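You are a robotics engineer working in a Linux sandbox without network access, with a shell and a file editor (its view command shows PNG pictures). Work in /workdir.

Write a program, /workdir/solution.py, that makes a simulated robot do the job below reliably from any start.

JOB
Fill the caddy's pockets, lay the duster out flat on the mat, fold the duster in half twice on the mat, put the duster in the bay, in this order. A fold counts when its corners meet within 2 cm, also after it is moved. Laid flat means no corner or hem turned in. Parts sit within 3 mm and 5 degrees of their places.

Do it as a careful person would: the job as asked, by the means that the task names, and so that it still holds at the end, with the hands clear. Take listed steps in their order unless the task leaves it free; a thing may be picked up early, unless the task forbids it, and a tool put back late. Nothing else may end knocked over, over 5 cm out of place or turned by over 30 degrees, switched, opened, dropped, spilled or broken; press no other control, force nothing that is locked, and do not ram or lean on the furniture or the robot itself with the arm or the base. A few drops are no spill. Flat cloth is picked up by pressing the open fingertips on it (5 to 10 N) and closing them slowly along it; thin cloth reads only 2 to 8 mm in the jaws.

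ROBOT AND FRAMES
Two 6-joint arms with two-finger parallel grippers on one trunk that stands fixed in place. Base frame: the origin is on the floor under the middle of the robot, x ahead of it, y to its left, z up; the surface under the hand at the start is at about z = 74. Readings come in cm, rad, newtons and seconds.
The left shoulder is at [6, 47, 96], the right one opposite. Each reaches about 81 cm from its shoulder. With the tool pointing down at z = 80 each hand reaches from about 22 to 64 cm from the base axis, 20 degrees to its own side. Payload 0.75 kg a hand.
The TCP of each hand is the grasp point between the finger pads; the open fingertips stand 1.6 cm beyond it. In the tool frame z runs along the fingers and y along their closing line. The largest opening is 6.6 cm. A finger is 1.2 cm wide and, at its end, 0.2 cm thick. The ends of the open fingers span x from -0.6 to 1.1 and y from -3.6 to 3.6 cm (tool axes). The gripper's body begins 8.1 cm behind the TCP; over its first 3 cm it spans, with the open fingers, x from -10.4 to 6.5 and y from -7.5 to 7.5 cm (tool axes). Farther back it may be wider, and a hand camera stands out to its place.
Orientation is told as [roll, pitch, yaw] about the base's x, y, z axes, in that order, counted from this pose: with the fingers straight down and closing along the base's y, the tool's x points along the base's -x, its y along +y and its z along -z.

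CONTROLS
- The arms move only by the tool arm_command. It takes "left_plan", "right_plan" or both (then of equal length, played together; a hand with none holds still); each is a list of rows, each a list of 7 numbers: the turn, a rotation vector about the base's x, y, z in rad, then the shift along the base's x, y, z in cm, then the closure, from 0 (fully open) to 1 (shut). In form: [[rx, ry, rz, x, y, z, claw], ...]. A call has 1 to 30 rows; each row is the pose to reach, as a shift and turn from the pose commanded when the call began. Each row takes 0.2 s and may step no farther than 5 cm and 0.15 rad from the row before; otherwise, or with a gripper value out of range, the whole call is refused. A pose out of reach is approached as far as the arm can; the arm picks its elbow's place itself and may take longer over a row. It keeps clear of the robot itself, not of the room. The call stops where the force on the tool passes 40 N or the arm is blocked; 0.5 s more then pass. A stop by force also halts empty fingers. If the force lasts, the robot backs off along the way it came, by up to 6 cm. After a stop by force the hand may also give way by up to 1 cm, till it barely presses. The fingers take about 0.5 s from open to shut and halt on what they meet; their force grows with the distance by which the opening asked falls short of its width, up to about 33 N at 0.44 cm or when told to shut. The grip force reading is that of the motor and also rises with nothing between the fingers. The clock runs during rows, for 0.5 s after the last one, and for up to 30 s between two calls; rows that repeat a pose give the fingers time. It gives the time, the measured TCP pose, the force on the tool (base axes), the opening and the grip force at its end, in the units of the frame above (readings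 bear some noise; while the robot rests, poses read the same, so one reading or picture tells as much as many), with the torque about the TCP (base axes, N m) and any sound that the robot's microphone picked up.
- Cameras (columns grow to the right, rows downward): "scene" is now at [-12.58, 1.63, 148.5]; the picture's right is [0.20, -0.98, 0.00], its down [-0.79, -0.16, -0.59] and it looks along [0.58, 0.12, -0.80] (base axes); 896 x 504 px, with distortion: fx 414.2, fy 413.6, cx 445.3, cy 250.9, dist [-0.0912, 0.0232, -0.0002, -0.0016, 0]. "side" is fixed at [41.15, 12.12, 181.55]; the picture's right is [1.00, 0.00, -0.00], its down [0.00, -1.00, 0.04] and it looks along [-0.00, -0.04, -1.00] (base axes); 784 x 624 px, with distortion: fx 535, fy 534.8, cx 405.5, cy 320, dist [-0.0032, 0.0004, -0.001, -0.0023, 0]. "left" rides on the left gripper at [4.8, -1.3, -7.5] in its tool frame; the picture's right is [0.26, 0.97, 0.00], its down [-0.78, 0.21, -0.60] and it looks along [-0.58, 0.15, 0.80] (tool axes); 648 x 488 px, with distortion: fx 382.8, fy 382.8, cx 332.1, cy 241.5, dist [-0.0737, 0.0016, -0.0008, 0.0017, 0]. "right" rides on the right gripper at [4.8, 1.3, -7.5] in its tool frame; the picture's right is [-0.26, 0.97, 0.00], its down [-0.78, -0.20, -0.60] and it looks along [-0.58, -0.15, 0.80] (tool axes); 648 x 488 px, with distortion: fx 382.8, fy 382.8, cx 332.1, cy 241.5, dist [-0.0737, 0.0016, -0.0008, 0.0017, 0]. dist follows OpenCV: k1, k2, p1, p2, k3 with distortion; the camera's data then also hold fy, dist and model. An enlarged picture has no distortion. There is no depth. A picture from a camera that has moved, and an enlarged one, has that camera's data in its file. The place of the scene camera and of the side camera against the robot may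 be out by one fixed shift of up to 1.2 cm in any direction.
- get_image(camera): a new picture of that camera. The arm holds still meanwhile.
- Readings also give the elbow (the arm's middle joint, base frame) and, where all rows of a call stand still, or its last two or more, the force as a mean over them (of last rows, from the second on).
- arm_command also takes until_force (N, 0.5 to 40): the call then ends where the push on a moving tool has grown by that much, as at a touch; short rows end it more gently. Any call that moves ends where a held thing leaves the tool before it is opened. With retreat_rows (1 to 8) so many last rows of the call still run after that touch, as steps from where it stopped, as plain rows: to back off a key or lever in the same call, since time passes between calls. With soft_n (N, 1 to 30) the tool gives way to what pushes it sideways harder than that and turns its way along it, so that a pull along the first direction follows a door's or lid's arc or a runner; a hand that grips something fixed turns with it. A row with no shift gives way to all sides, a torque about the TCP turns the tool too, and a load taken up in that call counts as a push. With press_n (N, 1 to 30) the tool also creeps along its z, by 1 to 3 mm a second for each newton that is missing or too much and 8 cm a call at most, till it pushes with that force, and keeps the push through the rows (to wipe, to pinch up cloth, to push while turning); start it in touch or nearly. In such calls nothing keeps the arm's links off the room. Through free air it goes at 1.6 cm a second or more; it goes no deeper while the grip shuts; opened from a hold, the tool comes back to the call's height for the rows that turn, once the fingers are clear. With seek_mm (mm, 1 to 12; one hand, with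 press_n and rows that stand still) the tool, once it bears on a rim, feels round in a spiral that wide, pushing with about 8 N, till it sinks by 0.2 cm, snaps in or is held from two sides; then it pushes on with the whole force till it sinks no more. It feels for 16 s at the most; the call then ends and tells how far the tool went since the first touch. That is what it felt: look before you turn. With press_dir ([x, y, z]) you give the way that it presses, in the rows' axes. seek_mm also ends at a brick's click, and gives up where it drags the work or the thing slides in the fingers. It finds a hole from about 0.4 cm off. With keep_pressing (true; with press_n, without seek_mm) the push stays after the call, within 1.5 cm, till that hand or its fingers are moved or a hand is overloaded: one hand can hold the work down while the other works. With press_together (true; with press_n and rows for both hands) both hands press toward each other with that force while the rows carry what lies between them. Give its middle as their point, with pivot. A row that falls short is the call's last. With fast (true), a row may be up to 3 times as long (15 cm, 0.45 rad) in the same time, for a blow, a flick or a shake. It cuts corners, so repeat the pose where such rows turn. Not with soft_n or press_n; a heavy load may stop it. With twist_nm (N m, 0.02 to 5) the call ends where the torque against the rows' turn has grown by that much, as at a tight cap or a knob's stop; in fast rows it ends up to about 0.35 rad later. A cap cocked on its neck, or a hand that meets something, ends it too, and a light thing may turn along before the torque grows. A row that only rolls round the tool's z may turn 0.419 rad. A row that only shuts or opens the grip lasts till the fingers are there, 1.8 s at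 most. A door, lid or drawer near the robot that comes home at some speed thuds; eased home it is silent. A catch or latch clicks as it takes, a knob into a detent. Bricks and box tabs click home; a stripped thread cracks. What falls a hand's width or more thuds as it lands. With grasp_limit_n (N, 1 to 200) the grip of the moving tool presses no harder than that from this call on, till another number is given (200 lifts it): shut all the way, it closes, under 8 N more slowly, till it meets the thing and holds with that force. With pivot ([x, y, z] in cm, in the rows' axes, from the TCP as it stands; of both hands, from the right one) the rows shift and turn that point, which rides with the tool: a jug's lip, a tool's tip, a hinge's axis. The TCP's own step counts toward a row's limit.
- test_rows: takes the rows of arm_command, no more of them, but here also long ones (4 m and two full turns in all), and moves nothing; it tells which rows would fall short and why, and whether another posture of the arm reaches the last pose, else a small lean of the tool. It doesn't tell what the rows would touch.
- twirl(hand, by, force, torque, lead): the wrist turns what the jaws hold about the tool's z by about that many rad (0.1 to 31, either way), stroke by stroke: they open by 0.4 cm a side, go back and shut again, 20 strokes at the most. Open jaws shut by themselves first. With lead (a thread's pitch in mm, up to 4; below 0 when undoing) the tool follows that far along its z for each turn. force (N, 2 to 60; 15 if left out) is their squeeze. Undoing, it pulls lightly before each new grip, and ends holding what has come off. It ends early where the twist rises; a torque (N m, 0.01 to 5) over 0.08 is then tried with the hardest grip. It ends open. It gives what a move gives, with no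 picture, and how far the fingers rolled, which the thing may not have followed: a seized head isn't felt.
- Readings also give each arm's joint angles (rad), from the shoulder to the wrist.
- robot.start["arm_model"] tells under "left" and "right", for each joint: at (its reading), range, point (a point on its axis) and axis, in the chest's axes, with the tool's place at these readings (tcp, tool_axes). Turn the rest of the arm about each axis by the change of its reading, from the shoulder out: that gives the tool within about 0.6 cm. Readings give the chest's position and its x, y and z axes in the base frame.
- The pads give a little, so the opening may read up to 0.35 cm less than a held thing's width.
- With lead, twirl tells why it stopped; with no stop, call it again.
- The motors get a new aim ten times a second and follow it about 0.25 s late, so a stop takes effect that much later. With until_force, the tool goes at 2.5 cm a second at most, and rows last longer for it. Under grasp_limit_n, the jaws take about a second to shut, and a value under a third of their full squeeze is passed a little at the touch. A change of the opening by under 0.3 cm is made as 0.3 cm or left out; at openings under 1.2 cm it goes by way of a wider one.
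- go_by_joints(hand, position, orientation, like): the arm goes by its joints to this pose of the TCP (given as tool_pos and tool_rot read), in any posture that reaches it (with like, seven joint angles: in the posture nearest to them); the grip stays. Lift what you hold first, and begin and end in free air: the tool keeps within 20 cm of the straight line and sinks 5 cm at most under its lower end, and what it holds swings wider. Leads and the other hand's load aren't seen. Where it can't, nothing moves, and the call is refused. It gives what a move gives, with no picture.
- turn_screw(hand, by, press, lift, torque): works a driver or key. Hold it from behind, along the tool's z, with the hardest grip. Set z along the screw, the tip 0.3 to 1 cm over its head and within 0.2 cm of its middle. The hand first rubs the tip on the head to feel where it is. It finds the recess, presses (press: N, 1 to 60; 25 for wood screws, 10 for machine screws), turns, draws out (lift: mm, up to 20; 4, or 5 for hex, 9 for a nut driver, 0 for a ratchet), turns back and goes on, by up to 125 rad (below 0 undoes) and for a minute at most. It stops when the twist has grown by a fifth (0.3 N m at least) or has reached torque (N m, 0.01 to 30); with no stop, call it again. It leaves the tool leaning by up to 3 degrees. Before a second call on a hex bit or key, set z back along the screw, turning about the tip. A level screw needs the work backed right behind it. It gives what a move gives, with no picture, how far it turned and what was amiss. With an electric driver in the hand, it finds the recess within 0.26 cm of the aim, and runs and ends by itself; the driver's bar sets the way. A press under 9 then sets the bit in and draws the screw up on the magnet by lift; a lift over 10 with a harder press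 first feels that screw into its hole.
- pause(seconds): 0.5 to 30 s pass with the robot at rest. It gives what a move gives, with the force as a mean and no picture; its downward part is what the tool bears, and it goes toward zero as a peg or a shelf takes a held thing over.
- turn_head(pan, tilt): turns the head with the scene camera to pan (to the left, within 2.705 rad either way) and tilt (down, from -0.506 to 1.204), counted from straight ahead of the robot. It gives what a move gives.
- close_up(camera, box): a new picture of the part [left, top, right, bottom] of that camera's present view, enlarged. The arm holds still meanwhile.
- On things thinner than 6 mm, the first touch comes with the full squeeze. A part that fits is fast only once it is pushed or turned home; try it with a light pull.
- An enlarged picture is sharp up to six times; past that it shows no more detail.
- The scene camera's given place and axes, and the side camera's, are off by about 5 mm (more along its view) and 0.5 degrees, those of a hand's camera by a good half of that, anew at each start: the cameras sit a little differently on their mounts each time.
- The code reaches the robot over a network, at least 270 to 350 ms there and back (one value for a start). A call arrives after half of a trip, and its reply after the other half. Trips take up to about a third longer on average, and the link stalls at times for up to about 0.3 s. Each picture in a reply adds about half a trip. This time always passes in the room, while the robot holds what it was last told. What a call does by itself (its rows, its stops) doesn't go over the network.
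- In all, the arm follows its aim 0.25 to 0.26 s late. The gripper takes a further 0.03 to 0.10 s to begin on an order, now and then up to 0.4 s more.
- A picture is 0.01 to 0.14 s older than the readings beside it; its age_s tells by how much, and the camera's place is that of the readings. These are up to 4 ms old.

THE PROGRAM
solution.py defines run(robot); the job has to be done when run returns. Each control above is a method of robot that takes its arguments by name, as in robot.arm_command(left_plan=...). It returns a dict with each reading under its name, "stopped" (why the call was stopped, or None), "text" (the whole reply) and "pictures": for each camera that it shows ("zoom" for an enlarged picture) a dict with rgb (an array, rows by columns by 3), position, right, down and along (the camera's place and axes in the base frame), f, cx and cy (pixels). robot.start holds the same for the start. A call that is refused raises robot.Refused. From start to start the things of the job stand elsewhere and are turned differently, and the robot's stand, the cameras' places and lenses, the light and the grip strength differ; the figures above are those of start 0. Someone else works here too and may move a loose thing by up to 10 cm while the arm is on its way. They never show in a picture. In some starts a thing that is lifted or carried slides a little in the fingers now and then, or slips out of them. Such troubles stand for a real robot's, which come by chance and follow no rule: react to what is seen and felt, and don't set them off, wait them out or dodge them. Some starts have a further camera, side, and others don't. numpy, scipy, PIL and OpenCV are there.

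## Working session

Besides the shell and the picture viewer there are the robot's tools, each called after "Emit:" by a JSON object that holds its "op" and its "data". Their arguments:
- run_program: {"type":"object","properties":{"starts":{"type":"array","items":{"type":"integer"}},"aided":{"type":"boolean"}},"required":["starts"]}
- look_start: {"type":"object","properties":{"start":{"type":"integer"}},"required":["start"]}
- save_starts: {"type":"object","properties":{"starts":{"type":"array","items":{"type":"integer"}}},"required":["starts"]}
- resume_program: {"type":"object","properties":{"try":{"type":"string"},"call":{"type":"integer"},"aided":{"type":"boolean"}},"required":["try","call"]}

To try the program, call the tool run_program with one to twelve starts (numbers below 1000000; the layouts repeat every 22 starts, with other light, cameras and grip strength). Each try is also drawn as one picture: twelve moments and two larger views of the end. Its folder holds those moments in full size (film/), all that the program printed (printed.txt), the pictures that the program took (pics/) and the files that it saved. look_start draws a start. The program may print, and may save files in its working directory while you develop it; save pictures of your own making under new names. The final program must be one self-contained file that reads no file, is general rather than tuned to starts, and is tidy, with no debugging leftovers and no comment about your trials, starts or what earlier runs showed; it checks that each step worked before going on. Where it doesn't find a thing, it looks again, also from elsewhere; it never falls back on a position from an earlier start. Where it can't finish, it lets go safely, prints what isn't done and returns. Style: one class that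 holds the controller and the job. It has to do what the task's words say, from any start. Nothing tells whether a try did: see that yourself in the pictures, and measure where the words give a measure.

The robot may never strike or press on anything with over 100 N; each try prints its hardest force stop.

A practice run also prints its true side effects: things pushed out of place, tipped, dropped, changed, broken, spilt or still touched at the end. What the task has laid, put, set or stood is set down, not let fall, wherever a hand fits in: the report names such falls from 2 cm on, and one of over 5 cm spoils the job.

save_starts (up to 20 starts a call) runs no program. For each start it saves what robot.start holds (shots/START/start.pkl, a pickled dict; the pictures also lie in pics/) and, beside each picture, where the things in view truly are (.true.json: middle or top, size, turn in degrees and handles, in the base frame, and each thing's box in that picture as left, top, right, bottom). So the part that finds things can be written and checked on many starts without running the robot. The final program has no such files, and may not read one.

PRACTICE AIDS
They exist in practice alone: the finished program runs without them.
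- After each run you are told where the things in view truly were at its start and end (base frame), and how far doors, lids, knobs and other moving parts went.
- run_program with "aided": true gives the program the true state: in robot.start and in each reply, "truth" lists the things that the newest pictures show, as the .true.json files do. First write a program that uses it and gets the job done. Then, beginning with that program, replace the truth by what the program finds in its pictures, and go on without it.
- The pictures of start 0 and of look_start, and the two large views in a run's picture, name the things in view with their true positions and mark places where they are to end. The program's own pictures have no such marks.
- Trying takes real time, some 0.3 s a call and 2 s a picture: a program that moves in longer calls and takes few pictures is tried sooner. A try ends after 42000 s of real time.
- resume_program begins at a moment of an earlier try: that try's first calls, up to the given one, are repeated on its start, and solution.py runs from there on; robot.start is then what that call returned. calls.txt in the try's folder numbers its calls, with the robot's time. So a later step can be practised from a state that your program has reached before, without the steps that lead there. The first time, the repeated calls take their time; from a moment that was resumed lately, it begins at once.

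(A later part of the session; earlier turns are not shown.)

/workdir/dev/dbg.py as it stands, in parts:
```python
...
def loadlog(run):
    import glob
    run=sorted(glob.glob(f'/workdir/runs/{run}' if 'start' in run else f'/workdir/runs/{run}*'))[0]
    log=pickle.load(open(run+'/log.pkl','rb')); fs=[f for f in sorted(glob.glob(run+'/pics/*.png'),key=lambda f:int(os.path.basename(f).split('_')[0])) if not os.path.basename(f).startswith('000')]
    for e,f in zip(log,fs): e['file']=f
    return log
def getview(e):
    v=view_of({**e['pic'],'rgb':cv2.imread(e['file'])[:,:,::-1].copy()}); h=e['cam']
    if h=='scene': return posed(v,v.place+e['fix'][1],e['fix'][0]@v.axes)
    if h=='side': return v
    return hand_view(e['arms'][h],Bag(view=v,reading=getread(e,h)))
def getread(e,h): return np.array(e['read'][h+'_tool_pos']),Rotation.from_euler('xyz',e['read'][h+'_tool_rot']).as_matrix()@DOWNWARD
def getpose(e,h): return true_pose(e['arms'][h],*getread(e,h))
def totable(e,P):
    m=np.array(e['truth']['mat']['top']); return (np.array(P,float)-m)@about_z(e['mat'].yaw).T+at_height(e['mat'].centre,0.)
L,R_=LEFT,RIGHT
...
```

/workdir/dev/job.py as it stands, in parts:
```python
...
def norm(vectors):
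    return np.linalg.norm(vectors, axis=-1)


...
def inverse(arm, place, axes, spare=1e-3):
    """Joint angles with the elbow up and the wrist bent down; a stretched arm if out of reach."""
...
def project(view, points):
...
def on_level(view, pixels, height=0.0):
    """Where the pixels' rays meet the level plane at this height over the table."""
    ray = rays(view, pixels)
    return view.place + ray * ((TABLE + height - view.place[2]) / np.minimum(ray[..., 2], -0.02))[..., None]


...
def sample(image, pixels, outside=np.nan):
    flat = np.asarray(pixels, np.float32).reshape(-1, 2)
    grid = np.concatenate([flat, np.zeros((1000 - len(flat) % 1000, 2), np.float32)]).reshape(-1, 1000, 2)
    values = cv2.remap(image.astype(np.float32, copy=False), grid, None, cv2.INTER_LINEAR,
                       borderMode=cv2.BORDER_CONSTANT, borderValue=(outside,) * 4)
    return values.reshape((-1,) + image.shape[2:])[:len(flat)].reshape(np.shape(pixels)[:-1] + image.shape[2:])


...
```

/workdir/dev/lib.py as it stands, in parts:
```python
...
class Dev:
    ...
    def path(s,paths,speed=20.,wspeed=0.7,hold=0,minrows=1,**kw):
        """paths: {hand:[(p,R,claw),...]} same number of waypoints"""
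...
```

```bash
cd /workdir && cat dev/cl2.py; ls runs | tr '\n' ' '; python3 dev/states.py 023 9
```

```text
from cl import *
def about_x(a):
    c,s=np.cos(a),np.sin(a); return np.array([[1,0,0],[0,c,-s],[0,s,c]])
class Cl2(Cl):
    def hp(s,h,xy,z,yaw,lean=0.,tilt=(0,0)):
        "carry pose; tilt = way the fingers point, as a plane vector in rad"
        t=at_height(xy,float(z)); out=unit((t-s.arms[h].shoulder)[:2])
        for a in np.arange(0,1.3,.03):
            v=np.array(tilt)+a*out; R=turn([v[1],-v[0],0])@tool_axes(yaw,lean)
            if reaches(s.arms[h],t-R@TIPV,R): return t-R@TIPV,R
        s.note('  NOREACH hp',h,t,yaw); R=tool_axes(yaw,lean); return t-R@TIPV,R
    def go(s,pts,speed=14,**k):
        return s.travel({h:[s.hp(h,*p) for p in P] for h,P in pts.items()},speed=speed,**k)
    def touch(s,T,press):
        s.travel({h:[(s.goal(h)[0]+(p-s.pose(h)[0])-press*UP,R@s.pose(h)[1].T@s.goal(h)[1])] for h,(p,R) in T.items()},speed=5,rest=1)
    def nip(s,spots,gap=4.5,press=.6,least=0.,z=0.15):
        T={h:s.tp(h,xy,z,yaw,least) for h,(xy,yaw) in spots.items()}
        s.travel({h:[(np.r_[s.goal(h)[0][:2],max(s.goal(h)[0][2],p[2]+7)],None),(p+7*UP,R,gap),(p+1.2*UP,R)] for h,(p,R) in T.items()},rest=1)
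        s.touch(T,press)
        for h in T: s.note('  down',h[0],'err',s.pose(h)[0]-T[h][0],np.degrees(T[h][1].T@turn_of(s.pose(h)[1]@T[h][1].T)),'F',s.state[h+'_wrist_force'])
        g0={h:s.goal(h)[0] for h in T}
        s.travel({h:[(None,None,g) for g in np.arange(gap-1,1.9,-1)]+[(None,None,1.4),(g0[h]+1.0*UP,None),(None,None),(None,None,0.)] for h in T})
        s.show('  nip',*T)
        s.travel({h:[(s.goal(h)[0]+1.5*UP,None)] for h in T},speed=8,rest=1); s.show('  lift',*T)
        for k in range(3):
            W=[h for h in T if s.state[h+'_grasp_force']<14]
            if not W: break
            s.travel({h:[(g0[h]+1.0*UP,None),(None,None),(None,None,1.3),(None,None,0.),(s.goal(h)[0],None)] for h in W},rest=1); s.show('  again',*W)
    def resync(s):
        s.call('pause',seconds=.5)
        for h in SIDE: s.aim[h]=s.reading(h); s.gap[h]=s.opening(h)
    def unnip(s,hs,gap=4.5,press=.6,out=None):
        T={h:(s.pose(h)[0]+(74.15-s.tip(h)[2])*UP,s.pose(h)[1]) for h in hs}
        s.touch(T,press)
        s.travel({h:[(s.goal(h)[0]+(out[h] if out else 0),None,gap)] for h in hs},rows=4,rest=1)
        s.show('  unnip',*hs)
        s.travel({h:[(s.goal(h)[0]+8*UP,None)] for h in hs})
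    def away(s,*hs):
        s.travel({h:[(np.r_[s.goal(h)[0][:2],max(s.goal(h)[0][2],86)],None),s.hp(h,[30,SIDE[h]*36],20,-SIDE[h]*.6)] for h in hs},speed=22)
    def look(s,tag,c=None,r=22):
        c=s.mat.centre if c is None else c
        s.scene(box(c,r)); C=s.dus(tag); D=norm(C[:,None]-C[None]); s.note('   pair',[round(float(D[i,k]),1) for i,k in((0,1),(1,2),(2,3),(3,0),(0,2),(1,3))]); return C

def edge_spots(j,C,il,ir,side=1.8,deep=2.9):
    e=unit((C[il]-C[ir])[:2]); n=across(e); cen=C.mean(0)
    n=n*np.sign(n@(cen-C[il])[:2]); a=heading(e)
    return {L:(C[il][:2]-side*e+deep*n,wrap(a+np.pi)),R_:(C[ir][:2]+side*e+deep*n,a)}
YY={L:-np.pi/2,R_:np.pi/2}
def toward_pass(j,w,x0,cy):
    j.go({h:[(j.tip(h),12,YY[h],.3),([x0+24,cy+SIDE[h]*w/2],27,YY[h],.3)] for h in SIDE},rest=2); j.show('up',L,R_)
    j.go({h:[([x0+x,cy+SIDE[h]*w/2],z,YY[h],.3) for x,z in((26,25),(19,21.5),(3,3.5),(0,1.))] for h in SIDE})
    j.unnip((L,R_),out={h:np.array([-2.3,0,0]) for h in SIDE}); j.away(L,R_)
def trial(j,h,xy,yaw,gap=4.5,press=.6,roll=0.,slide=(0,0),step=1.,z=.25,lift=5,tag='',back=True):
    "roll: lowers the finger on the left of the facing way when negative"
    p,R=j.hp(h,xy,z,yaw,0.,roll*across(toward(yaw))); slide=np.r_[slide,0]
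    j.travel({h:[(np.r_[j.goal(h)[0][:2],max(j.goal(h)[0][2],p[2]+6)],None),(p+5*UP,R,gap),(p+1.2*UP,R)]},rest=1)
    j.touch({h:(p,R)},press); F=j.state[h+'_wrist_force'][2]; g0=j.goal(h)[0]; t0=j.tip(h)
    gs=list(np.arange(gap-step,1.7,-step))+[1.4]
    j.travel({h:[(g0+slide*(gap-g)/gap,None,g) for g in gs]+[(g0+slide,None,.55),(None,None,0.)]})
    o=j.opening(h); t1=j.tip(h); j.move(h,g0+slide+lift*UP,speed=8,rest=1); j.glance(h)
    j.note(f'{tag} F {F} z {t0[2]-74:.2f} at',t0[:2],'moved',(t1-t0)[:2],f'o {o} lifted o {j.opening(h)} g',j.state[h+'_grasp_force'],j.truth['duster']['own_corners'])
    if back:
        j.move(h,g0+slide,speed=8); j.travel({h:[(g0,None,gap)]},rows=2); j.shift(h,5*UP)
def soft(j,spots,gap=5.5,force=5,step=.45,least=0.,z=.3,roll=0.,slide=(0,0)):
    T={h:j.tp(h,xy,z,yaw,least) if not roll else j.hp(h,xy,z,yaw,0.,roll*across(toward(yaw))) for h,(xy,yaw) in spots.items()}; slide=np.r_[slide,0]
    j.travel({h:[(np.r_[j.goal(h)[0][:2],max(j.goal(h)[0][2],p[2]+7)],None),(p+6*UP,R,gap),(p+1.5*UP,R)] for h,(p,R) in T.items()},rest=1)
    j.touch(T,-.6); j.touch(T,0.)
    for h in T: j.note('  down',h[0],'err',j.pose(h)[0]-T[h][0],np.degrees(T[h][1].T@turn_of(j.pose(h)[1]@T[h][1].T)),'F',j.state[h+'_wrist_force'])
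    gs=list(np.arange(gap-step,1.6,-step))+[1.3]
    j.travel({h:[(None,None,gap)]*4+[(j.goal(h)[0]+slide*(gap-g)/gap,None,g) for g in gs]+[(j.goal(h)[0]+slide,None,.55),(None,None,0.)] for h in T},press_n=force,press_dir=[0,0,-1])
    j.show('  soft',*T); j.note('  tips',*[j.tip(h) for h in T]); return j.state['text']
def firm(j,*hs):
    g0={h:j.goal(h)[0] for h in hs}
    j.travel({h:[(g0[h]+2.2*UP,None)] for h in hs},speed=8,rest=1); j.show('  lift',*hs)
    for k in range(3):
        W=[h for h in hs if j.state[h+'_grasp_force']<12]
        if not W: break
        j.travel({h:[(g0[h]+.7*UP,None),(None,None),(None,None,1.3),(None,None,0.),(j.goal(h)[0],None)] for h in W},rest=1); j.show('  again',*W)
def level(j,pts):
    "go and make up for the sag"
    T={h:j.hp(h,*p) for h,p in pts.items()}
    j.travel({h:[t] for h,t in T.items()},speed=14,rest=2)
    return {h:T[h][0][2]-j.pose(h)[0][2] for h in T}
def lay_pass(j,w,xf,cy,H=24.2):
    j.go({h:[(j.tip(h),10,YY[h],.3),([xf-8,cy+SIDE[h]*w/2],H+4,YY[h],.3)] for h in SIDE})
    dz=level(j,{h:([xf+3.5,cy+SIDE[h]*w/2],H+3.,YY[h],.3) for h in SIDE}); j.show('up',L,R_); j.note('dz',dz)
    j.go({h:[([xf+x,cy+SIDE[h]*w/2],z+dz[h],YY[h],.3) for x,z in((-1,H-.5),(-H+1.5,3.),(-H-.5,1.))] for h in SIDE})
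    j.unnip((L,R_),press=.3,out={h:np.array([-2.6,0,0]) for h in SIDE}); j.away(L,R_)
def fold1(j,C,cy,xe):
    cen=C.mean(0)[:2]; Cl=C[np.argsort(-C[:,1])]
    ml,mr=Cl[:2,:2].mean(0),Cl[2:,:2].mean(0); e=unit(ml-mr); a=heading(e)
    soft(j,{L:(ml-2.2*e,wrap(a+np.pi)),R_:(mr+2.2*e,a)},gap=4.5,force=4,step=.7,least=.3); firm(j,L,R_); w=norm(ml-mr)-4.4+.8; cx=(ml+mr)[0]/2
    j.go({h:[([cx+x,cy+SIDE[h]*w/2],z,YY[h],.3) for x,z in ((0,5),(0,11))] for h in SIDE},speed=10)
    dz=level(j,{h:([xe+16,cy+SIDE[h]*w/2],15.5,YY[h],.3) for h in SIDE}); j.look('tent')
    j.go({h:[([xe+x,cy+SIDE[h]*w/2],z+dz[h],YY[h],.3) for x,z in((12,12),(2,3),(0,1))] for h in SIDE},speed=10)
    j.travel({h:[(j.goal(h)[0],None,2.),(j.goal(h)[0]+[-3,0,.5],None,3.),(j.goal(h)[0]+[-4,0,7.],None,3.)] for h in SIDE},speed=8)
    j.away(L,R_)
def scoop(j,h,edge,inward,gap=4.5,outside=.8,roll=.07,press=.5,pics=False):
    yaw=j.face(h,edge,heading(across(inward))); xy=edge+(gap/2-outside)*inward; slide=np.r_[inward*gap/2,0]
    p,R=j.hp(h,xy,.25,yaw,0.,roll*inward)
    j.travel({h:[(np.r_[j.goal(h)[0][:2],max(j.goal(h)[0][2],p[2]+6)],None),(p+6*UP,R,gap),(p+1.5*UP,R)]},rest=1)
    j.touch({h:(p,R)},-.6); j.touch({h:(p,R)},press); F=j.state[h+'_wrist_force'][2]; g0=j.goal(h)[0]; t0=j.tip(h)
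    if pics: j.glance(h)
    gs=list(np.arange(gap-.75,1.7,-.75))+[1.4]; rows=[(g0+slide*(gap-g)/gap,None,g) for g in gs]+[(g0+slide,None,.55),(None,None,0.)]
    if pics: j.travel({h:rows[:2]}); j.glance(h); rows=rows[2:]
    j.travel({h:rows}); j.note(f'  scoop F {F} z {t0[2]-74:.2f} at',t0[:2],'moved',(j.tip(h)-t0)[:2],'o',j.opening(h)); firm(j,h)
    if pics: j.glance(h)
    return yaw
def feather(j,h,xy,yaw,gap=6.,step=.4,over=.04,relax=.3):
    p,R=j.tp(h,xy,.15,yaw); T={h:(p,R)}
    j.travel({h:[(np.r_[j.goal(h)[0][:2],max(j.goal(h)[0][2],p[2]+7)],None),(p+6*UP,R,gap),(p+1.5*UP,R)]},rest=1)
    j.touch(T,-.7); j.touch(T,.5); zc=j.tip(h)[2]; F=j.state[h+'_wrist_force'][2]; log=[]
    for k in range(12):
        j.shift(h,relax*UP,speed=3); log.append((round(j.tip(h)[2]-zc,2),j.state[h+'_wrist_force'][2]))
        if j.tip(h)[2]>zc+.3: break
    for k in range(14):
        j.shift(h,-.15*UP,speed=3); log.append((round(j.tip(h)[2]-zc,2),j.state[h+'_wrist_force'][2]))
        if j.tip(h)[2]<zc+over: break
    j.note('  feather zc %.2f F'%(zc-74),F,' '.join('%.2f/%.1f'%l for l in log))
    j.travel({h:[(None,None,g) for g in list(np.arange(gap-step,1.6,-step))+[1.3,.55,0.]]}); j.show('  shut',h)
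def mfold2(j,h,c,e,a,H=15.5):
    j.go({h:[(c+y*e,z,a) for y,z in ((0,5),(0,11))]},speed=10); dz=level(j,{h:(c+3*e,H,a)})[h]; j.look('tent2'); j.show('up',h)
    j.go({h:[(c+y*e,z+dz,a) for y,z in((-1,12),(-10,3.5),(-12,1.2))]},speed=10); e3=np.r_[e,0]
    j.travel({h:[(j.goal(h)[0],None,2.5),(j.goal(h)[0]-3*e3+.5*UP,None,3.5),(j.goal(h)[0]-4*e3+7*UP,None)]},speed=8)
    j.away(h); C=j.look('fold2'); j.save(); return C
def straddle(j,h,xy,yaw,gap,z,clear=3.5):
    p,R=j.tp(h,xy,z,yaw); T={h:(p,R)}
    j.travel({h:[(None,None,gap),(j.goal(h)[0]+(74+clear-j.tip(h)[2])*UP,None),(p+(clear-z)*UP,R),(p+1.2*UP,R)]},speed=8,rest=1)
    j.touch(T,-.5); j.touch(T,0); j.note('  straddle',j.tip(h),j.state[h+'_wrist_force'])
    j.travel({h:[(None,None,g) for g in list(np.arange(gap-.6,1.6,-.6))+[1.3,.55,0.]]}); j.show('  shut',h)
003_start0 004_start0 005_start10 005_start13 005_start16 005_start9 006_start14 006_start16 006_start9 007_start0 007_start10 007_start16 007_start18 008_start10 008_start11 008_start13 008_start16 008_start19 008_start9 009_start13 010_start13 011_start13 012_start13 013_start13 014_start13 015_start13 016_start13 017_start13 018_start13 019_start13 020_start0 020_start11 020_start14 020_start3 020_start7 020_start9 021_start9 022_start3 023_start0 023_start11 023_start14 023_start16 023_start7 023_start9 024_start0 024_start10 024_start14 024_start3 024_start7 024_start9 025_start0 026_start0 026_start10 026_start16 026_start3 026_start7 026_start9 027_start1 027_start10 027_start3 027_start5 027_start7 027_start9 
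```

View /workdir/v/s.png

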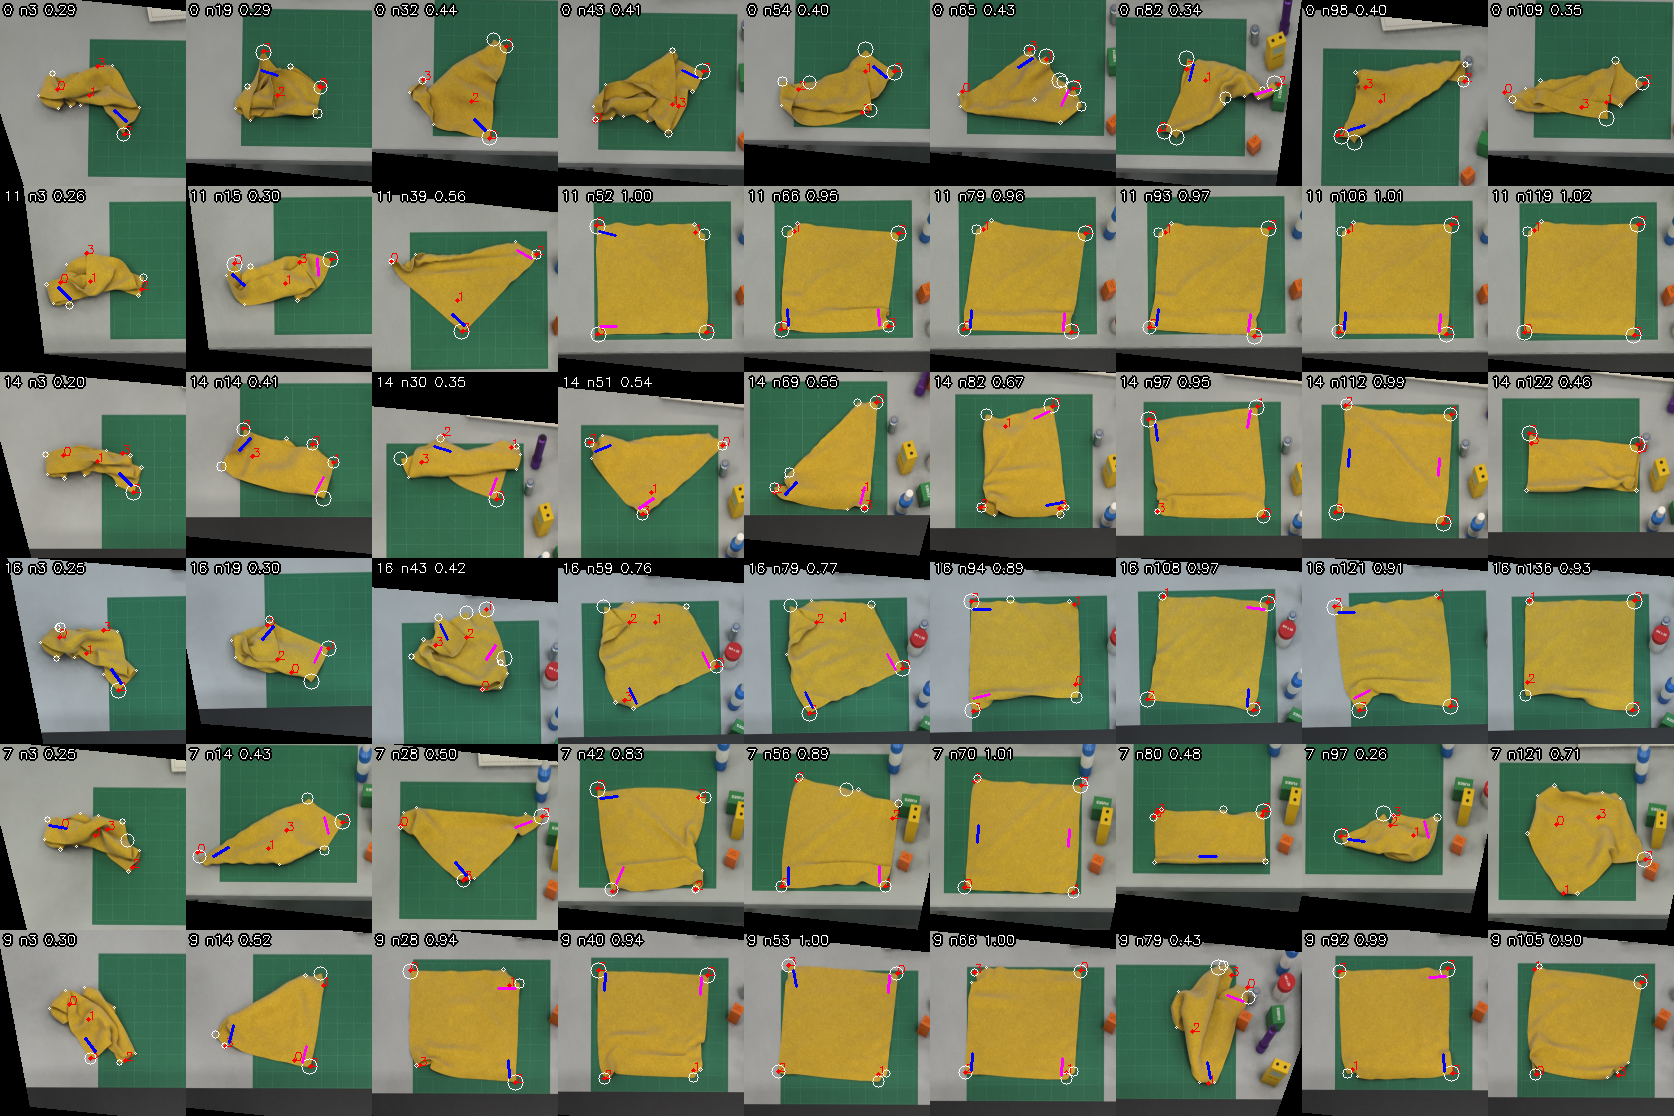

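```bash
cd /workdir && cut -c1-200 runs/023_start7/log.txt | tail -32; echo; cut -c1-150 runs/019_start13/log.txt | tail -12; echo; cut -c1-120 runs/018_start13/log.txt | tail -5; ls runs/023_start7/pics | head -30; nproc; ps aux --sort=-%cpu | head -5
```

```text
[45|p4|t139|r819]   at l e=[ 0.01 -0.04  0.29] lean=2 F=2.1 r e=[ 0.05 -0.06 -0.2 ] lean=44 F=2.6
[47|p4|t146|r884]   up l [56.01 18.38 74.62] o=0.23 g=29.9 r [35.59 15.29 74.04] o=0.22 g=30.0
[50|p4|t154|r950]   width 23.5
[52|p4|t161|r996]   down l [38.36 17.39 76.48] o=0.23 r [38.28 -5.56 76.86] o=0.23
[56|p5|t169|r1049] LOOK 0.89 at [-4.13 -5.08] [26.33 29.22] -8 [1.9  2.47 1.73 2.34] 2.36 true 0.86 top 2.2 [27.8, 18.8, 27.8, 29.2, 35.2, 37.5]
[56|p5|t169|r1049] pair (np.float64(0.7), np.float64(-1.0))
[59|p5|t177|r1074]   at l e=[ 0.04  0.07 -0.02] lean=16 F=1.6 r e=[-0.1  -0.07 -0.06] lean=16 F=1.8
[62|p5|t185|r1143]   up l [36.01 16.53 75.78] o=0.23 g=29.6 r [36.32 -7.98 75.47] o=0.2 g=30.2
[64|p5|t190|r1180]   width 26.1
[66|p5|t197|r1231]   down l [38.16 18.55 75.44] o=0.23 r [37.96 -6.62 76.16] o=0.2
[70|p6|t205|r1291] LOOK 1.01 at [-3.49 -2.88] [29.43 29.65] -3 [1.21 0.28 0.73 0.19] 0.81 true 1.0 top 1.0 [29.1, 29.3, 28.7, 29.2, 41.8, 40.5]
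[70|p6|t205|r1291] FOLD1
[73|p6|t213|r1317]   at l e=[ 0.02  0.14 -0.03] lean=16 F=2.0 r e=[-0.01  0.1  -0.1 ] lean=16 F=1.6
[75|p6|t219|r1380]   up l [47.81 17.11 75.02] o=0.21 g=29.8 r [46.59 -7.14 74.86] o=0.21 g=30.3
[80|p7|t232|r1474] LOOK 0.48 at [-8.81 -2.2 ] [13.96 29.7 ] 0 [1.02 0.2  0.38 0.41] 0.95 true 0.51 top 2.0 [29.2, 1.1, 28.5, 1.6, 29.5, 28.2]
[80|p7|t232|r1474] FOLD2
[83|p7|t241|r1513]   at l e=[-0.06  0.04 -0.03] lean=-1 F=2.0
[86|p7|t255|r1643]   up l [36.41  6.41 75.45] o=0.29 g=30.6
[90|p7|t263|r1700]   at l e=[-0.    0.06  0.03] lean=-1 F=2.6
[92|p7|t268|r1742]   up l [41.7   6.54 75.56] o=1.04 g=27.3
[97|p8|t286|r1848] LOOK 0.26 at [-8.17 -4.69] [10.66 23.32] -6 [7.1  1.53 2.17 0.7 ] 3.68 true 0.28 top 4.4 [19.6, 6.6, 2.7, 15.3, 13.9, 7.5]
[97|p8|t286|r1848] pair (np.float64(0.44), np.float64(1.0))
[100|p8|t296|r1895]   at l e=[ 0.07 -0.05  0.  ] lean=40 F=2.8 r e=[0.24 0.08 0.21] lean=40 F=1.5
[102|p8|t306|r2036]   up l [41.11 12.49 75.75] o=0.0 g=22.9 r [44.33 -6.2  75.32] o=0.21 g=30.0
[105|p8|t311|r2079]   at l e=[ 0.04 -0.01  0.05] lean=40 F=2.9
[107|p8|t322|r2181]    STOPPED stopped in row 3 (left hand): the held thing left the tool; the commanded pose is now the measured one
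[107|p8|t322|r2181]   up l [41.19 11.46 75.77] o=0.01 g=0.0
[110|p8|t327|r2217]   at l e=[ 0.11 -0.14  0.3 ] lean=40 F=1.5
[112|p8|t333|r2276]   up l [41.3   9.92 75.73] o=0.2 g=30.0
[115|p8|t341|r2353]   width 19.4
[117|p8|t348|r2415]   down l [57.38 14.24 74.94] o=0.18 r [57.49 -3.26 75.18] o=0.21
[121|p9|t355|r2473] LOOK 0.72 at [-1.2  -3.91] [24.85 26.21] 27 [7.16 1.68 1.52 5.5 ] 4.23 true 0.71 top 3.7 [20.0, 24.0, 16.6, 11.2, 25.6, 22.9]

[150|p0|t430|r130] bay [ 50.33 -57.84]
[151|p1|t430|r134] duster scooped [[48.5, -6.4, 74.2], [48.0, -7.3, 74.1], [48.8, -6.1, 74.5], [48.2, -5.8, 74.4]] open 0.23 top 77.3
[151|p1|t430|r134]    pair [1.0, 1.5, 0.7, 0.7, 0.5, 1.5]
[153|p2|t435|r172] duster drag [[58.3, -32.4, 74.2], [57.8, -33.1, 74.1], [58.7, -32.3, 74.3], [58.1, -32.0, 74.3]] open 0.19 top 82.3
[153|p2|t435|r172]    pair [0.9, 1.2, 0.7, 0.5, 0.4, 1.2]
[155|p3|t437|r195] duster rim [[57.8, -43.2, 74.1], [57.4, -43.6, 74.1], [58.4, -43.1, 75.0], [57.7, -42.7, 74.7]] open 0.21 top 82.3
[155|p3|t437|r195]    pair [0.6, 1.4, 0.9, 0.8, 1.1, 1.1]
[157|p4|t440|r223] duster down [[58.4, -52.5, 74.6], [58.0, -52.8, 74.5], [58.9, -52.8, 75.0], [58.5, -52.5, 75.0]] open 0.23 top 78.2
[157|p4|t440|r223]    pair [0.5, 1.0, 0.5, 0.4, 0.7, 0.8]
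[157|p4|t440|r223] saved state
[160|p5|t446|r248] duster bay [[58.4, -52.5, 74.6], [58.0, -52.8, 74.5], [58.9, -52.7, 75.0], [58.5, -52.4, 74.9]] open 0.26 top 76.3
[160|p5|t446|r248]    pair [0.5, 1.0, 0.5, 0.3, 0.7, 0.8]

[150|p7|t408|r207] duster down [[57.9, -56.4, 74.6], [57.0, -56.6, 74.5], [56.4, -54.7, 77.8], [56.9, -55.7, 75.4]] open
[150|p7|t408|r207]    pair [0.9, 3.9, 2.6, 1.5, 3.9, 1.3]
[150|p7|t408|r207] saved state
[153|p8|t414|r233] duster bay [[57.9, -56.3, 74.6], [57.0, -56.5, 74.5], [55.7, -54.2, 78.1], [57.0, -55.6, 75.4]] open 
[153|p8|t414|r233]    pair [0.9, 4.5, 3.3, 1.4, 4.6, 1.3]
000_left.json
000_left.png
000_right.json
000_right.png
000_scene.json
000_scene.png
000_side.json
000_side.png
003_zoom.json
003_zoom.png
019_zoom.json
019_zoom.png
038_zoom.json
038_zoom.png
057_zoom.json
057_zoom.png
075_zoom.json
075_zoom.png
092_zoom.json
092_zoom.png
104_zoom.json
104_zoom.png
125_zoom.json
125_zoom.png
152_zoom.json
152_zoom.png
2
USER       PID %CPU %MEM    VSZ   RSS TTY      STAT START   TIME COMMAND
root      1161  0.2  0.0      0     0 ?        I    16:38   1:11 [kdamond.0]
root         1  0.2  0.3  65964 13520 ?        S<Ll 16:24   1:10 /process_api --firecracker-init --addr 0.0.0.0:2024 --max-ws-buffer-size 32768 --block-local-connections --log-vsock-port 5002 --control-vsock-port 5001 --listen-vsock-port 2024 --tcp-readiness-only --auth-required
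root      5294  0.0  0.0      0     0 ?        I    22:31   0:00 [kworker/1:1-virtio_vsock]
```

```bash
cd /workdir && sed -n 255,321p src/c_parts.py; grep -n -A22 "MOVE push switch right seat" runs/027_start3/log.txt | cut -c1-170 | head -40
```

```text
def find_part(view, part, mat, fallen):
    """The best fit of the part, standing or fallen, to the patches of its key paint on the bench."""
    labels, count = ndimage.label(ndimage.binary_closing(has_paint(colours(view).smooth, np.array(part.key)), iterations=2))
    sizes = np.bincount(labels.ravel(), minlength=count + 1)[1:]
    keyed = part.middles[np.all(part.paints == part.key, 1), 2]
    best, tried = Bag(pose=None, quality=0.0), 0
    for label in np.argsort(-sizes)[:40]:
        pixel = np.array(ndimage.center_of_mass(labels == label + 1))[::-1]
        spot = on_level(view, pixel, keyed.mean())
        area = sizes[label] * (norm(spot - view.place) / view.focal[0]) ** 2
        if tried >= 10 or not (0.05 < area < 60 and 15 < spot[0] < mat.centre[0] + 28 and abs(spot[1] - mat.centre[1] + 25) < 60):
            continue
        tried += 1
        for offset, axes in attitudes(part, fallen):
            ups = np.arange(keyed.min(), keyed.max() + 0.1, 0.7)[:, None] * axes[:, 2]
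            poses = [(on_level(view, pixel, offset[2] + up[2]) - up, axes) for up in ups]
            pose = max(poses, key=lambda pose: paint_share(view, part, pose))
            fit = fit_part(view, part, pose, 1.5)
            if placed(fit.pose, part.height / 2 * UP)[0] < mat.centre[0] + 23:
                best = max(best, fit, key=QUALITY)
    return best


def spins(part, freely=False):
    """Turns about the part's own axis: those that leave it looking the same, or, freely, any."""
    count = 24 if freely or len(part.half) == 1 else 2
    return [(np.zeros(3), about_z(2 * np.pi * k / count)) for k in range(count)]


def drawn_back(pose):
    """The shift along the fingers that takes a tool from a grip to above all parts."""
    return (TABLE + 12.5 - pose[0][2]) / min(pose[1][2, 2], -0.3) * pose[1][:, 2]


def grips(part):
    """Poses of the tool in the part's frame, each with the width that it closes on."""
    for yaw, width in zip((np.pi / 2, 0.0), part.widths):
        for lean in np.arange(-13, 14) * np.pi / 24:
            axes = tool_axes(yaw, lean)
            yield ((part.grip + 0.75) * UP - axes @ (TIP - 0.75 * UP), axes), width


def caddy_blocks(pose):
    """The caddy's floor, walls and pockets as blocks (pose, half widths, height)."""
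    (deep, wide), thin = CADDY_HALF, CADDY_WALL / 2
    blocks = [([0, 0], CADDY_HALF, FLOOR)] + [(part.pocket, part.foot + RIM_WIDTH, RIM) for part in PARTS]
    blocks += [([x, 0], [thin, wide], CADDY_HEIGHT) for x in (thin - deep, DIVIDER, deep - thin)]
    blocks += [([0, y], [deep, thin], CADDY_HEIGHT) for y in (thin - wide, wide - thin)]
    return [((placed(pose, [*spot, 0]), pose[1]), np.array(half), height) for spot, half, height in blocks]


def clearance(points, blocks):
    """The least distance of the points from the blocks, counted up to 4."""
    middle, least = points.mean(0), 4.0
    spread = norm(points - middle).max()
    for pose, half, height in blocks:
        if block_distance(within(pose, middle), half, height) < spread + least:
            least = min(least, block_distance(within(pose, points), half, height).min())
    return least


def mismatch(part, pose, wanted):
    """How far the part's foot is from where it is wanted, and by what angle it is turned."""
    tilt = np.arccos(np.clip(pose[1][:, 2] @ wanted[1][:, 2], -1, 1))
    yaw = abs(wrap(heading(wanted[1].T @ pose[1][:, 0]), np.pi)) if len(part.half) > 1 else 0.0
    return float(norm(pose[0] - wanted[0])), float(max(tilt, yaw))
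22:[27|p6|t57|r162] MOVE push switch right seat cost 2.9 lean -22 w 2.5 [ 66.5  -13.03] [ 36.97 -34.31]
23-[30|p7|t67|r184]   see 0.94 [0.02 0.04 0.  ]
24-[32|p8|t70|r189]   see 0.98 [-0.04 -0.01  0.  ]
25-[36|p8|t76|r203]   picked True [ 0.72  0.   -0.9 ] 2.02 true [ 66.41 -13.15] foot 0.1 yaw -63.0 tilt 0
26-[38|p9|t82|r222]   held 0.90 [-0.08  0.03  0.09] 0.0
27-[38|p9|t82|r222]   caddy 0.44 [ 0.12 -0.11  0.09]
28-[38|p9|t82|r222]     miss [-0.13 -0.11  1.79] [1.05 0.28 0.39]
29-[39|p9|t84|r228]     miss [-0.06 -0.01  0.07] [ 0.06 -0.12 -0.12]
30-[40|p10|t84|r230]   held 0.92 [-0.03  0.03  0.03] 0.0
31-[40|p10|t84|r230]   caddy 0.45 [-0.01 -0.   -0.02]
32-[40|p10|t84|r230]     miss [-0.06 -0.05  0.11] [ 0.06 -0.12 -0.12]
33-[41|p10|t87|r236]     miss [ 0.06  0.12 -0.11] [-0.14  0.22  0.03]
34-[42|p10|t89|r242]     miss [ 0.17 -0.06 -0.2 ] [ 0.05 -0.33  0.07]
35-[43|p10|t91|r248]     miss [-0.01  0.09  0.23] [0.01 0.23 0.27]
36-[45|p10|t95|r258]   lower -0.02 F [0.4, 0.2, 2.8]
37-[46|p10|t97|r262]   lower 0.96 F [-10.6, -1.8, 33.5]
38-[48|p11|t99|r272]   held 0.90 [0.03 0.   0.  ] 0.0
39-[48|p11|t99|r272]   caddy 0.47 [-0.47 -0.09 -0.01]
40-[48|p11|t99|r272]     miss [0.31 0.05 0.9 ] [-0.06  0.11 -0.12]
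41-[49|p11|t102|r279]     miss [0.02 0.04 0.15] [ 0.26  0.   -0.1 ]
42-[50|p12|t102|r281]   held 0.91 [ 0.04 -0.01  0.02] 0.0
43-[50|p12|t102|r281]   caddy 0.46 [-0.01  0.01  0.01]
44-[50|p12|t102|r281]     miss [0.02 0.07 0.16] [ 0.26  0.   -0.09]
--
98:[94|p22|t177|r533] MOVE push switch right seat cost 2.8 lean -22 w 2.5 [ 66.6  -13.14] [ 36.38 -34.72]
99-[97|p23|t188|r556]   see 0.93 [-0.02  0.03  0.  ]
100-[99|p24|t190|r563]   see 0.96 [-0.02 -0.    0.  ]
101-[103|p24|t197|r579]   picked True [ 0.63  0.   -0.51] 2.05 true [ 66.41 -13.15] foot 0.0 yaw -61.0 tilt 0
102-[105|p25|t202|r601]   held 0.91 [-0.21  0.08  0.2 ] 0.0
103-[105|p25|t202|r601]   caddy 0.46 [ 0.11 -0.13  0.08]
104-[105|p25|t202|r601]     miss [0.32 0.17 1.64] [ 0.25 -0.56  0.08]
105-[106|p25|t205|r607]     miss [-0.2   0.05 -0.04] [-0.08  0.25 -0.02]
106-[107|p25|t207|r613]     miss [-0.04 -0.05  0.1 ] [ 0.37 -0.23 -0.07]
107-[108|p26|t207|r616]   held 0.93 [ 0.03 -0.    0.02] 0.0
108-[108|p26|t207|r616]   caddy 0.46 [-0.01  0.04 -0.01]
109-[108|p26|t207|r616]     miss [-0.05 -0.06  0.13] [ 0.37 -0.23 -0.09]
110-[109|p26|t210|r624]     miss [ 0.02 -0.03 -0.12] [-0.07  0.14  0.01]
111-[110|p26|t211|r630]   lower -0.11 F [-0.7, 1.4, 2.3]
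112-[111|p26|t213|r636]   lower 0.71 F [-6.8, -1.0, 26.6]
113-[113|p27|t215|r649]   held 0.90 [-0.08 -0.01 -0.06] 0.0
```

```bash
cd /workdir && sed -n 27,37p runs/027_start3/calls.txt | cut -c1-260; cat > /tmp/q.py <<'E'
import sys; sys.path.insert(0,'/workdir/dev')
from dbg import *
log=loadlog('027_start3')
for e in log:
    if e['n'] in (30,32,38):
        a=e['arms'][R_]; p,R=getpose(e,R_); r=getread(e,R_); q=inverse(a,*r)
        print(e['n'],p,np.degrees(np.arcsin(-R[2,0])),'q',q,'stretch',norm(r[0]-a.hand*r[1][:,2]-a.shoulder),a.upper+a.fore,e['read']['right_joint angles'])
print(a.limits,a.errors[:9],a.hand,a.upper,a.fore)
E
python3 /tmp/q.py
```

```text
27 57.1 s close_up
28 64.8 s arm_command
29 67.2 s arm_command
30 67.6 s get_image
31 69.5 s arm_command
32 69.8 s get_image
33 71.8 s arm_command
34 73.1 s arm_command
35 74.5 s arm_command
36 76.2 s arm_command
37 81.8 s arm_command
30 [ 62.26 -14.4   86.43] -20.683852075579246 q [ 0.55  0.84  0.94 -0.07  0.94 -2.85] stretch 56.42915332852413 60.58746559065225 [0.548, 0.845, 0.0, 0.942, -0.068, 0.941, -2.85]
32 [ 63.84 -13.97  80.83] -21.807174102205074 q [ 0.55  0.98  0.88 -0.1   0.86 -2.82] stretch 57.10125085798462 60.58746559065225 [0.548, 0.979, 0.0, 0.878, -0.103, 0.86, -2.815]
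38 [ 36.49 -33.65  80.78] -20.53311620556044 q [ 0.64  0.24  2.27 -0.49  0.68 -1.08] stretch 30.85496162469505 60.58746559065225 [0.637, 0.244, 0.0, 2.267, -0.496, 0.681, -1.077]
[[-3.05  3.05]
 [-1.82  1.22]
 [ 0.03  3.11]
 [-3.05  3.05]
 [-1.83  2.2 ]
 [-3.05  3.05]] [ 0.02 -0.    0.   -0.05  0.07  0.05  2.58  0.58  0.02] 19.968880789869022 30.587762258785787 29.999703331866463
```

```bash
cd /workdir && grep LOOK runs/023_start11/log.txt | cut -c1-190; cat > dev/corner.py <<'E'
import sys,glob; sys.path.insert(0,'/workdir/dev')
from dbg import *
# usage: corner.py run:n:k ...
ims=[]
for a in sys.argv[1:]:
    run,n,k=a.split(':'); e=[e for e in loadlog(run) if e['n']==int(n)][0]; v=getview(e); C=totable(e,e['truth']['duster']['own_corners']); c=C[int(k)]
    N=200; s=20; g=(np.arange(N)-N/2)/s
    P=np.stack(np.broadcast_arrays(c[0]-g[:,None],c[1]-g[None,:],74.2),-1)
    im=np.nan_to_num(sample(v.rgb,project(v,P))).astype(np.uint8)[:,:,::-1].copy(); q=on_level(v,project(v,c),.2)
    cv2.circle(im,(int(N/2-(q[1]-c[1])*s),int(N/2-(q[0]-c[0])*s)),2,(0,0,255),-1); cv2.putText(im,f'{run[9:]} {n} z{c[2]-74:.1f}',(3,14),0,.45,(255,255,255),1); ims.append(im)
ims+=[ims[0]*0]*(-len(ims)%8)
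cv2.imwrite('/workdir/v/s.png',np.vstack([np.hstack(ims[i:i+8]) for i in range(0,len(ims),8)]))
E
python3 dev/corner.py 023_start11:{52,66,79,93,106,119}:1 023_start11:119:{0,2} 023_start9:{28,40,53,66,92,105}:1 023_start9:{28,105}:3
```

```text
[3|p1|t5|r10] LOOK 0.26 at [-2.27 23.16] [10.01 24.27] 10 [4.32 0.48 2.09 4.  ] 3.52 true 0.23 top 4.9 [8.0, 14.0, 15.8, 9.9, 21.9, 5.9]
[15|p2|t41|r231] LOOK 0.30 at [-4.01 16.91] [10.1  26.38] 12 [0.15 2.05 2.9  2.95] 2.00 true 0.28 top 4.8 [13.4, 13.7, 9.1, 16.6, 25.5, 5.8]
[39|p3|t94|r639] LOOK 0.56 at [8.26 3.86] [23.28 26.49] 46 [ 3.85  0.77  2.76 16.57] 9.41 true 0.55 top 3.6 [19.3, 24.4, 28.6, 24.8, 39.1, 8.4]
[52|p4|t128|r906] LOOK 1.00 at [-2.45  2.99] [29.37 29.44] 1 [0.54 0.1  0.34 2.54] 1.59 true 0.97 top 1.4 [26.6, 27.4, 29.1, 29.4, 41.4, 38.0]
[66|p5|t166|r1161] LOOK 0.95 at [-3.09  1.54] [28.25 29.29] -5 [2.09 0.81 2.7  0.76] 1.89 true 0.93 top 2.0 [26.7, 27.9, 24.9, 29.0, 40.5, 36.1]
[79|p6|t200|r1412] LOOK 0.96 at [-3.76  0.97] [28.28 29.34] -7 [2.33 1.36 1.59 0.23] 1.47 true 0.94 top 2.2 [27.4, 27.4, 26.5, 28.8, 41.3, 36.4]
[93|p7|t235|r1672] LOOK 0.97 at [-4.02  1.82] [28.88 29.07] -4 [2.65 0.52 1.25 0.51] 1.62 true 0.96 top 1.4 [26.0, 27.7, 28.7, 28.4, 41.3, 36.8]
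[106|p8|t269|r1927] LOOK 1.01 at [-2.68  2.5 ] [29.39 29.46] -1 [2.11 0.11 0.57 0.25] 1.44 true 0.98 top 1.0 [27.2, 27.5, 29.1, 29.0, 41.5, 38.2]
[119|p9|t306|r2214] LOOK 1.02 at [-2.28  2.03] [29.71 29.59] -2 [2.32 0.17 0.2  0.23] 1.44 true 1.0 top 1.0 [27.7, 27.7, 29.3, 29.6, 42.0, 38.8]
```

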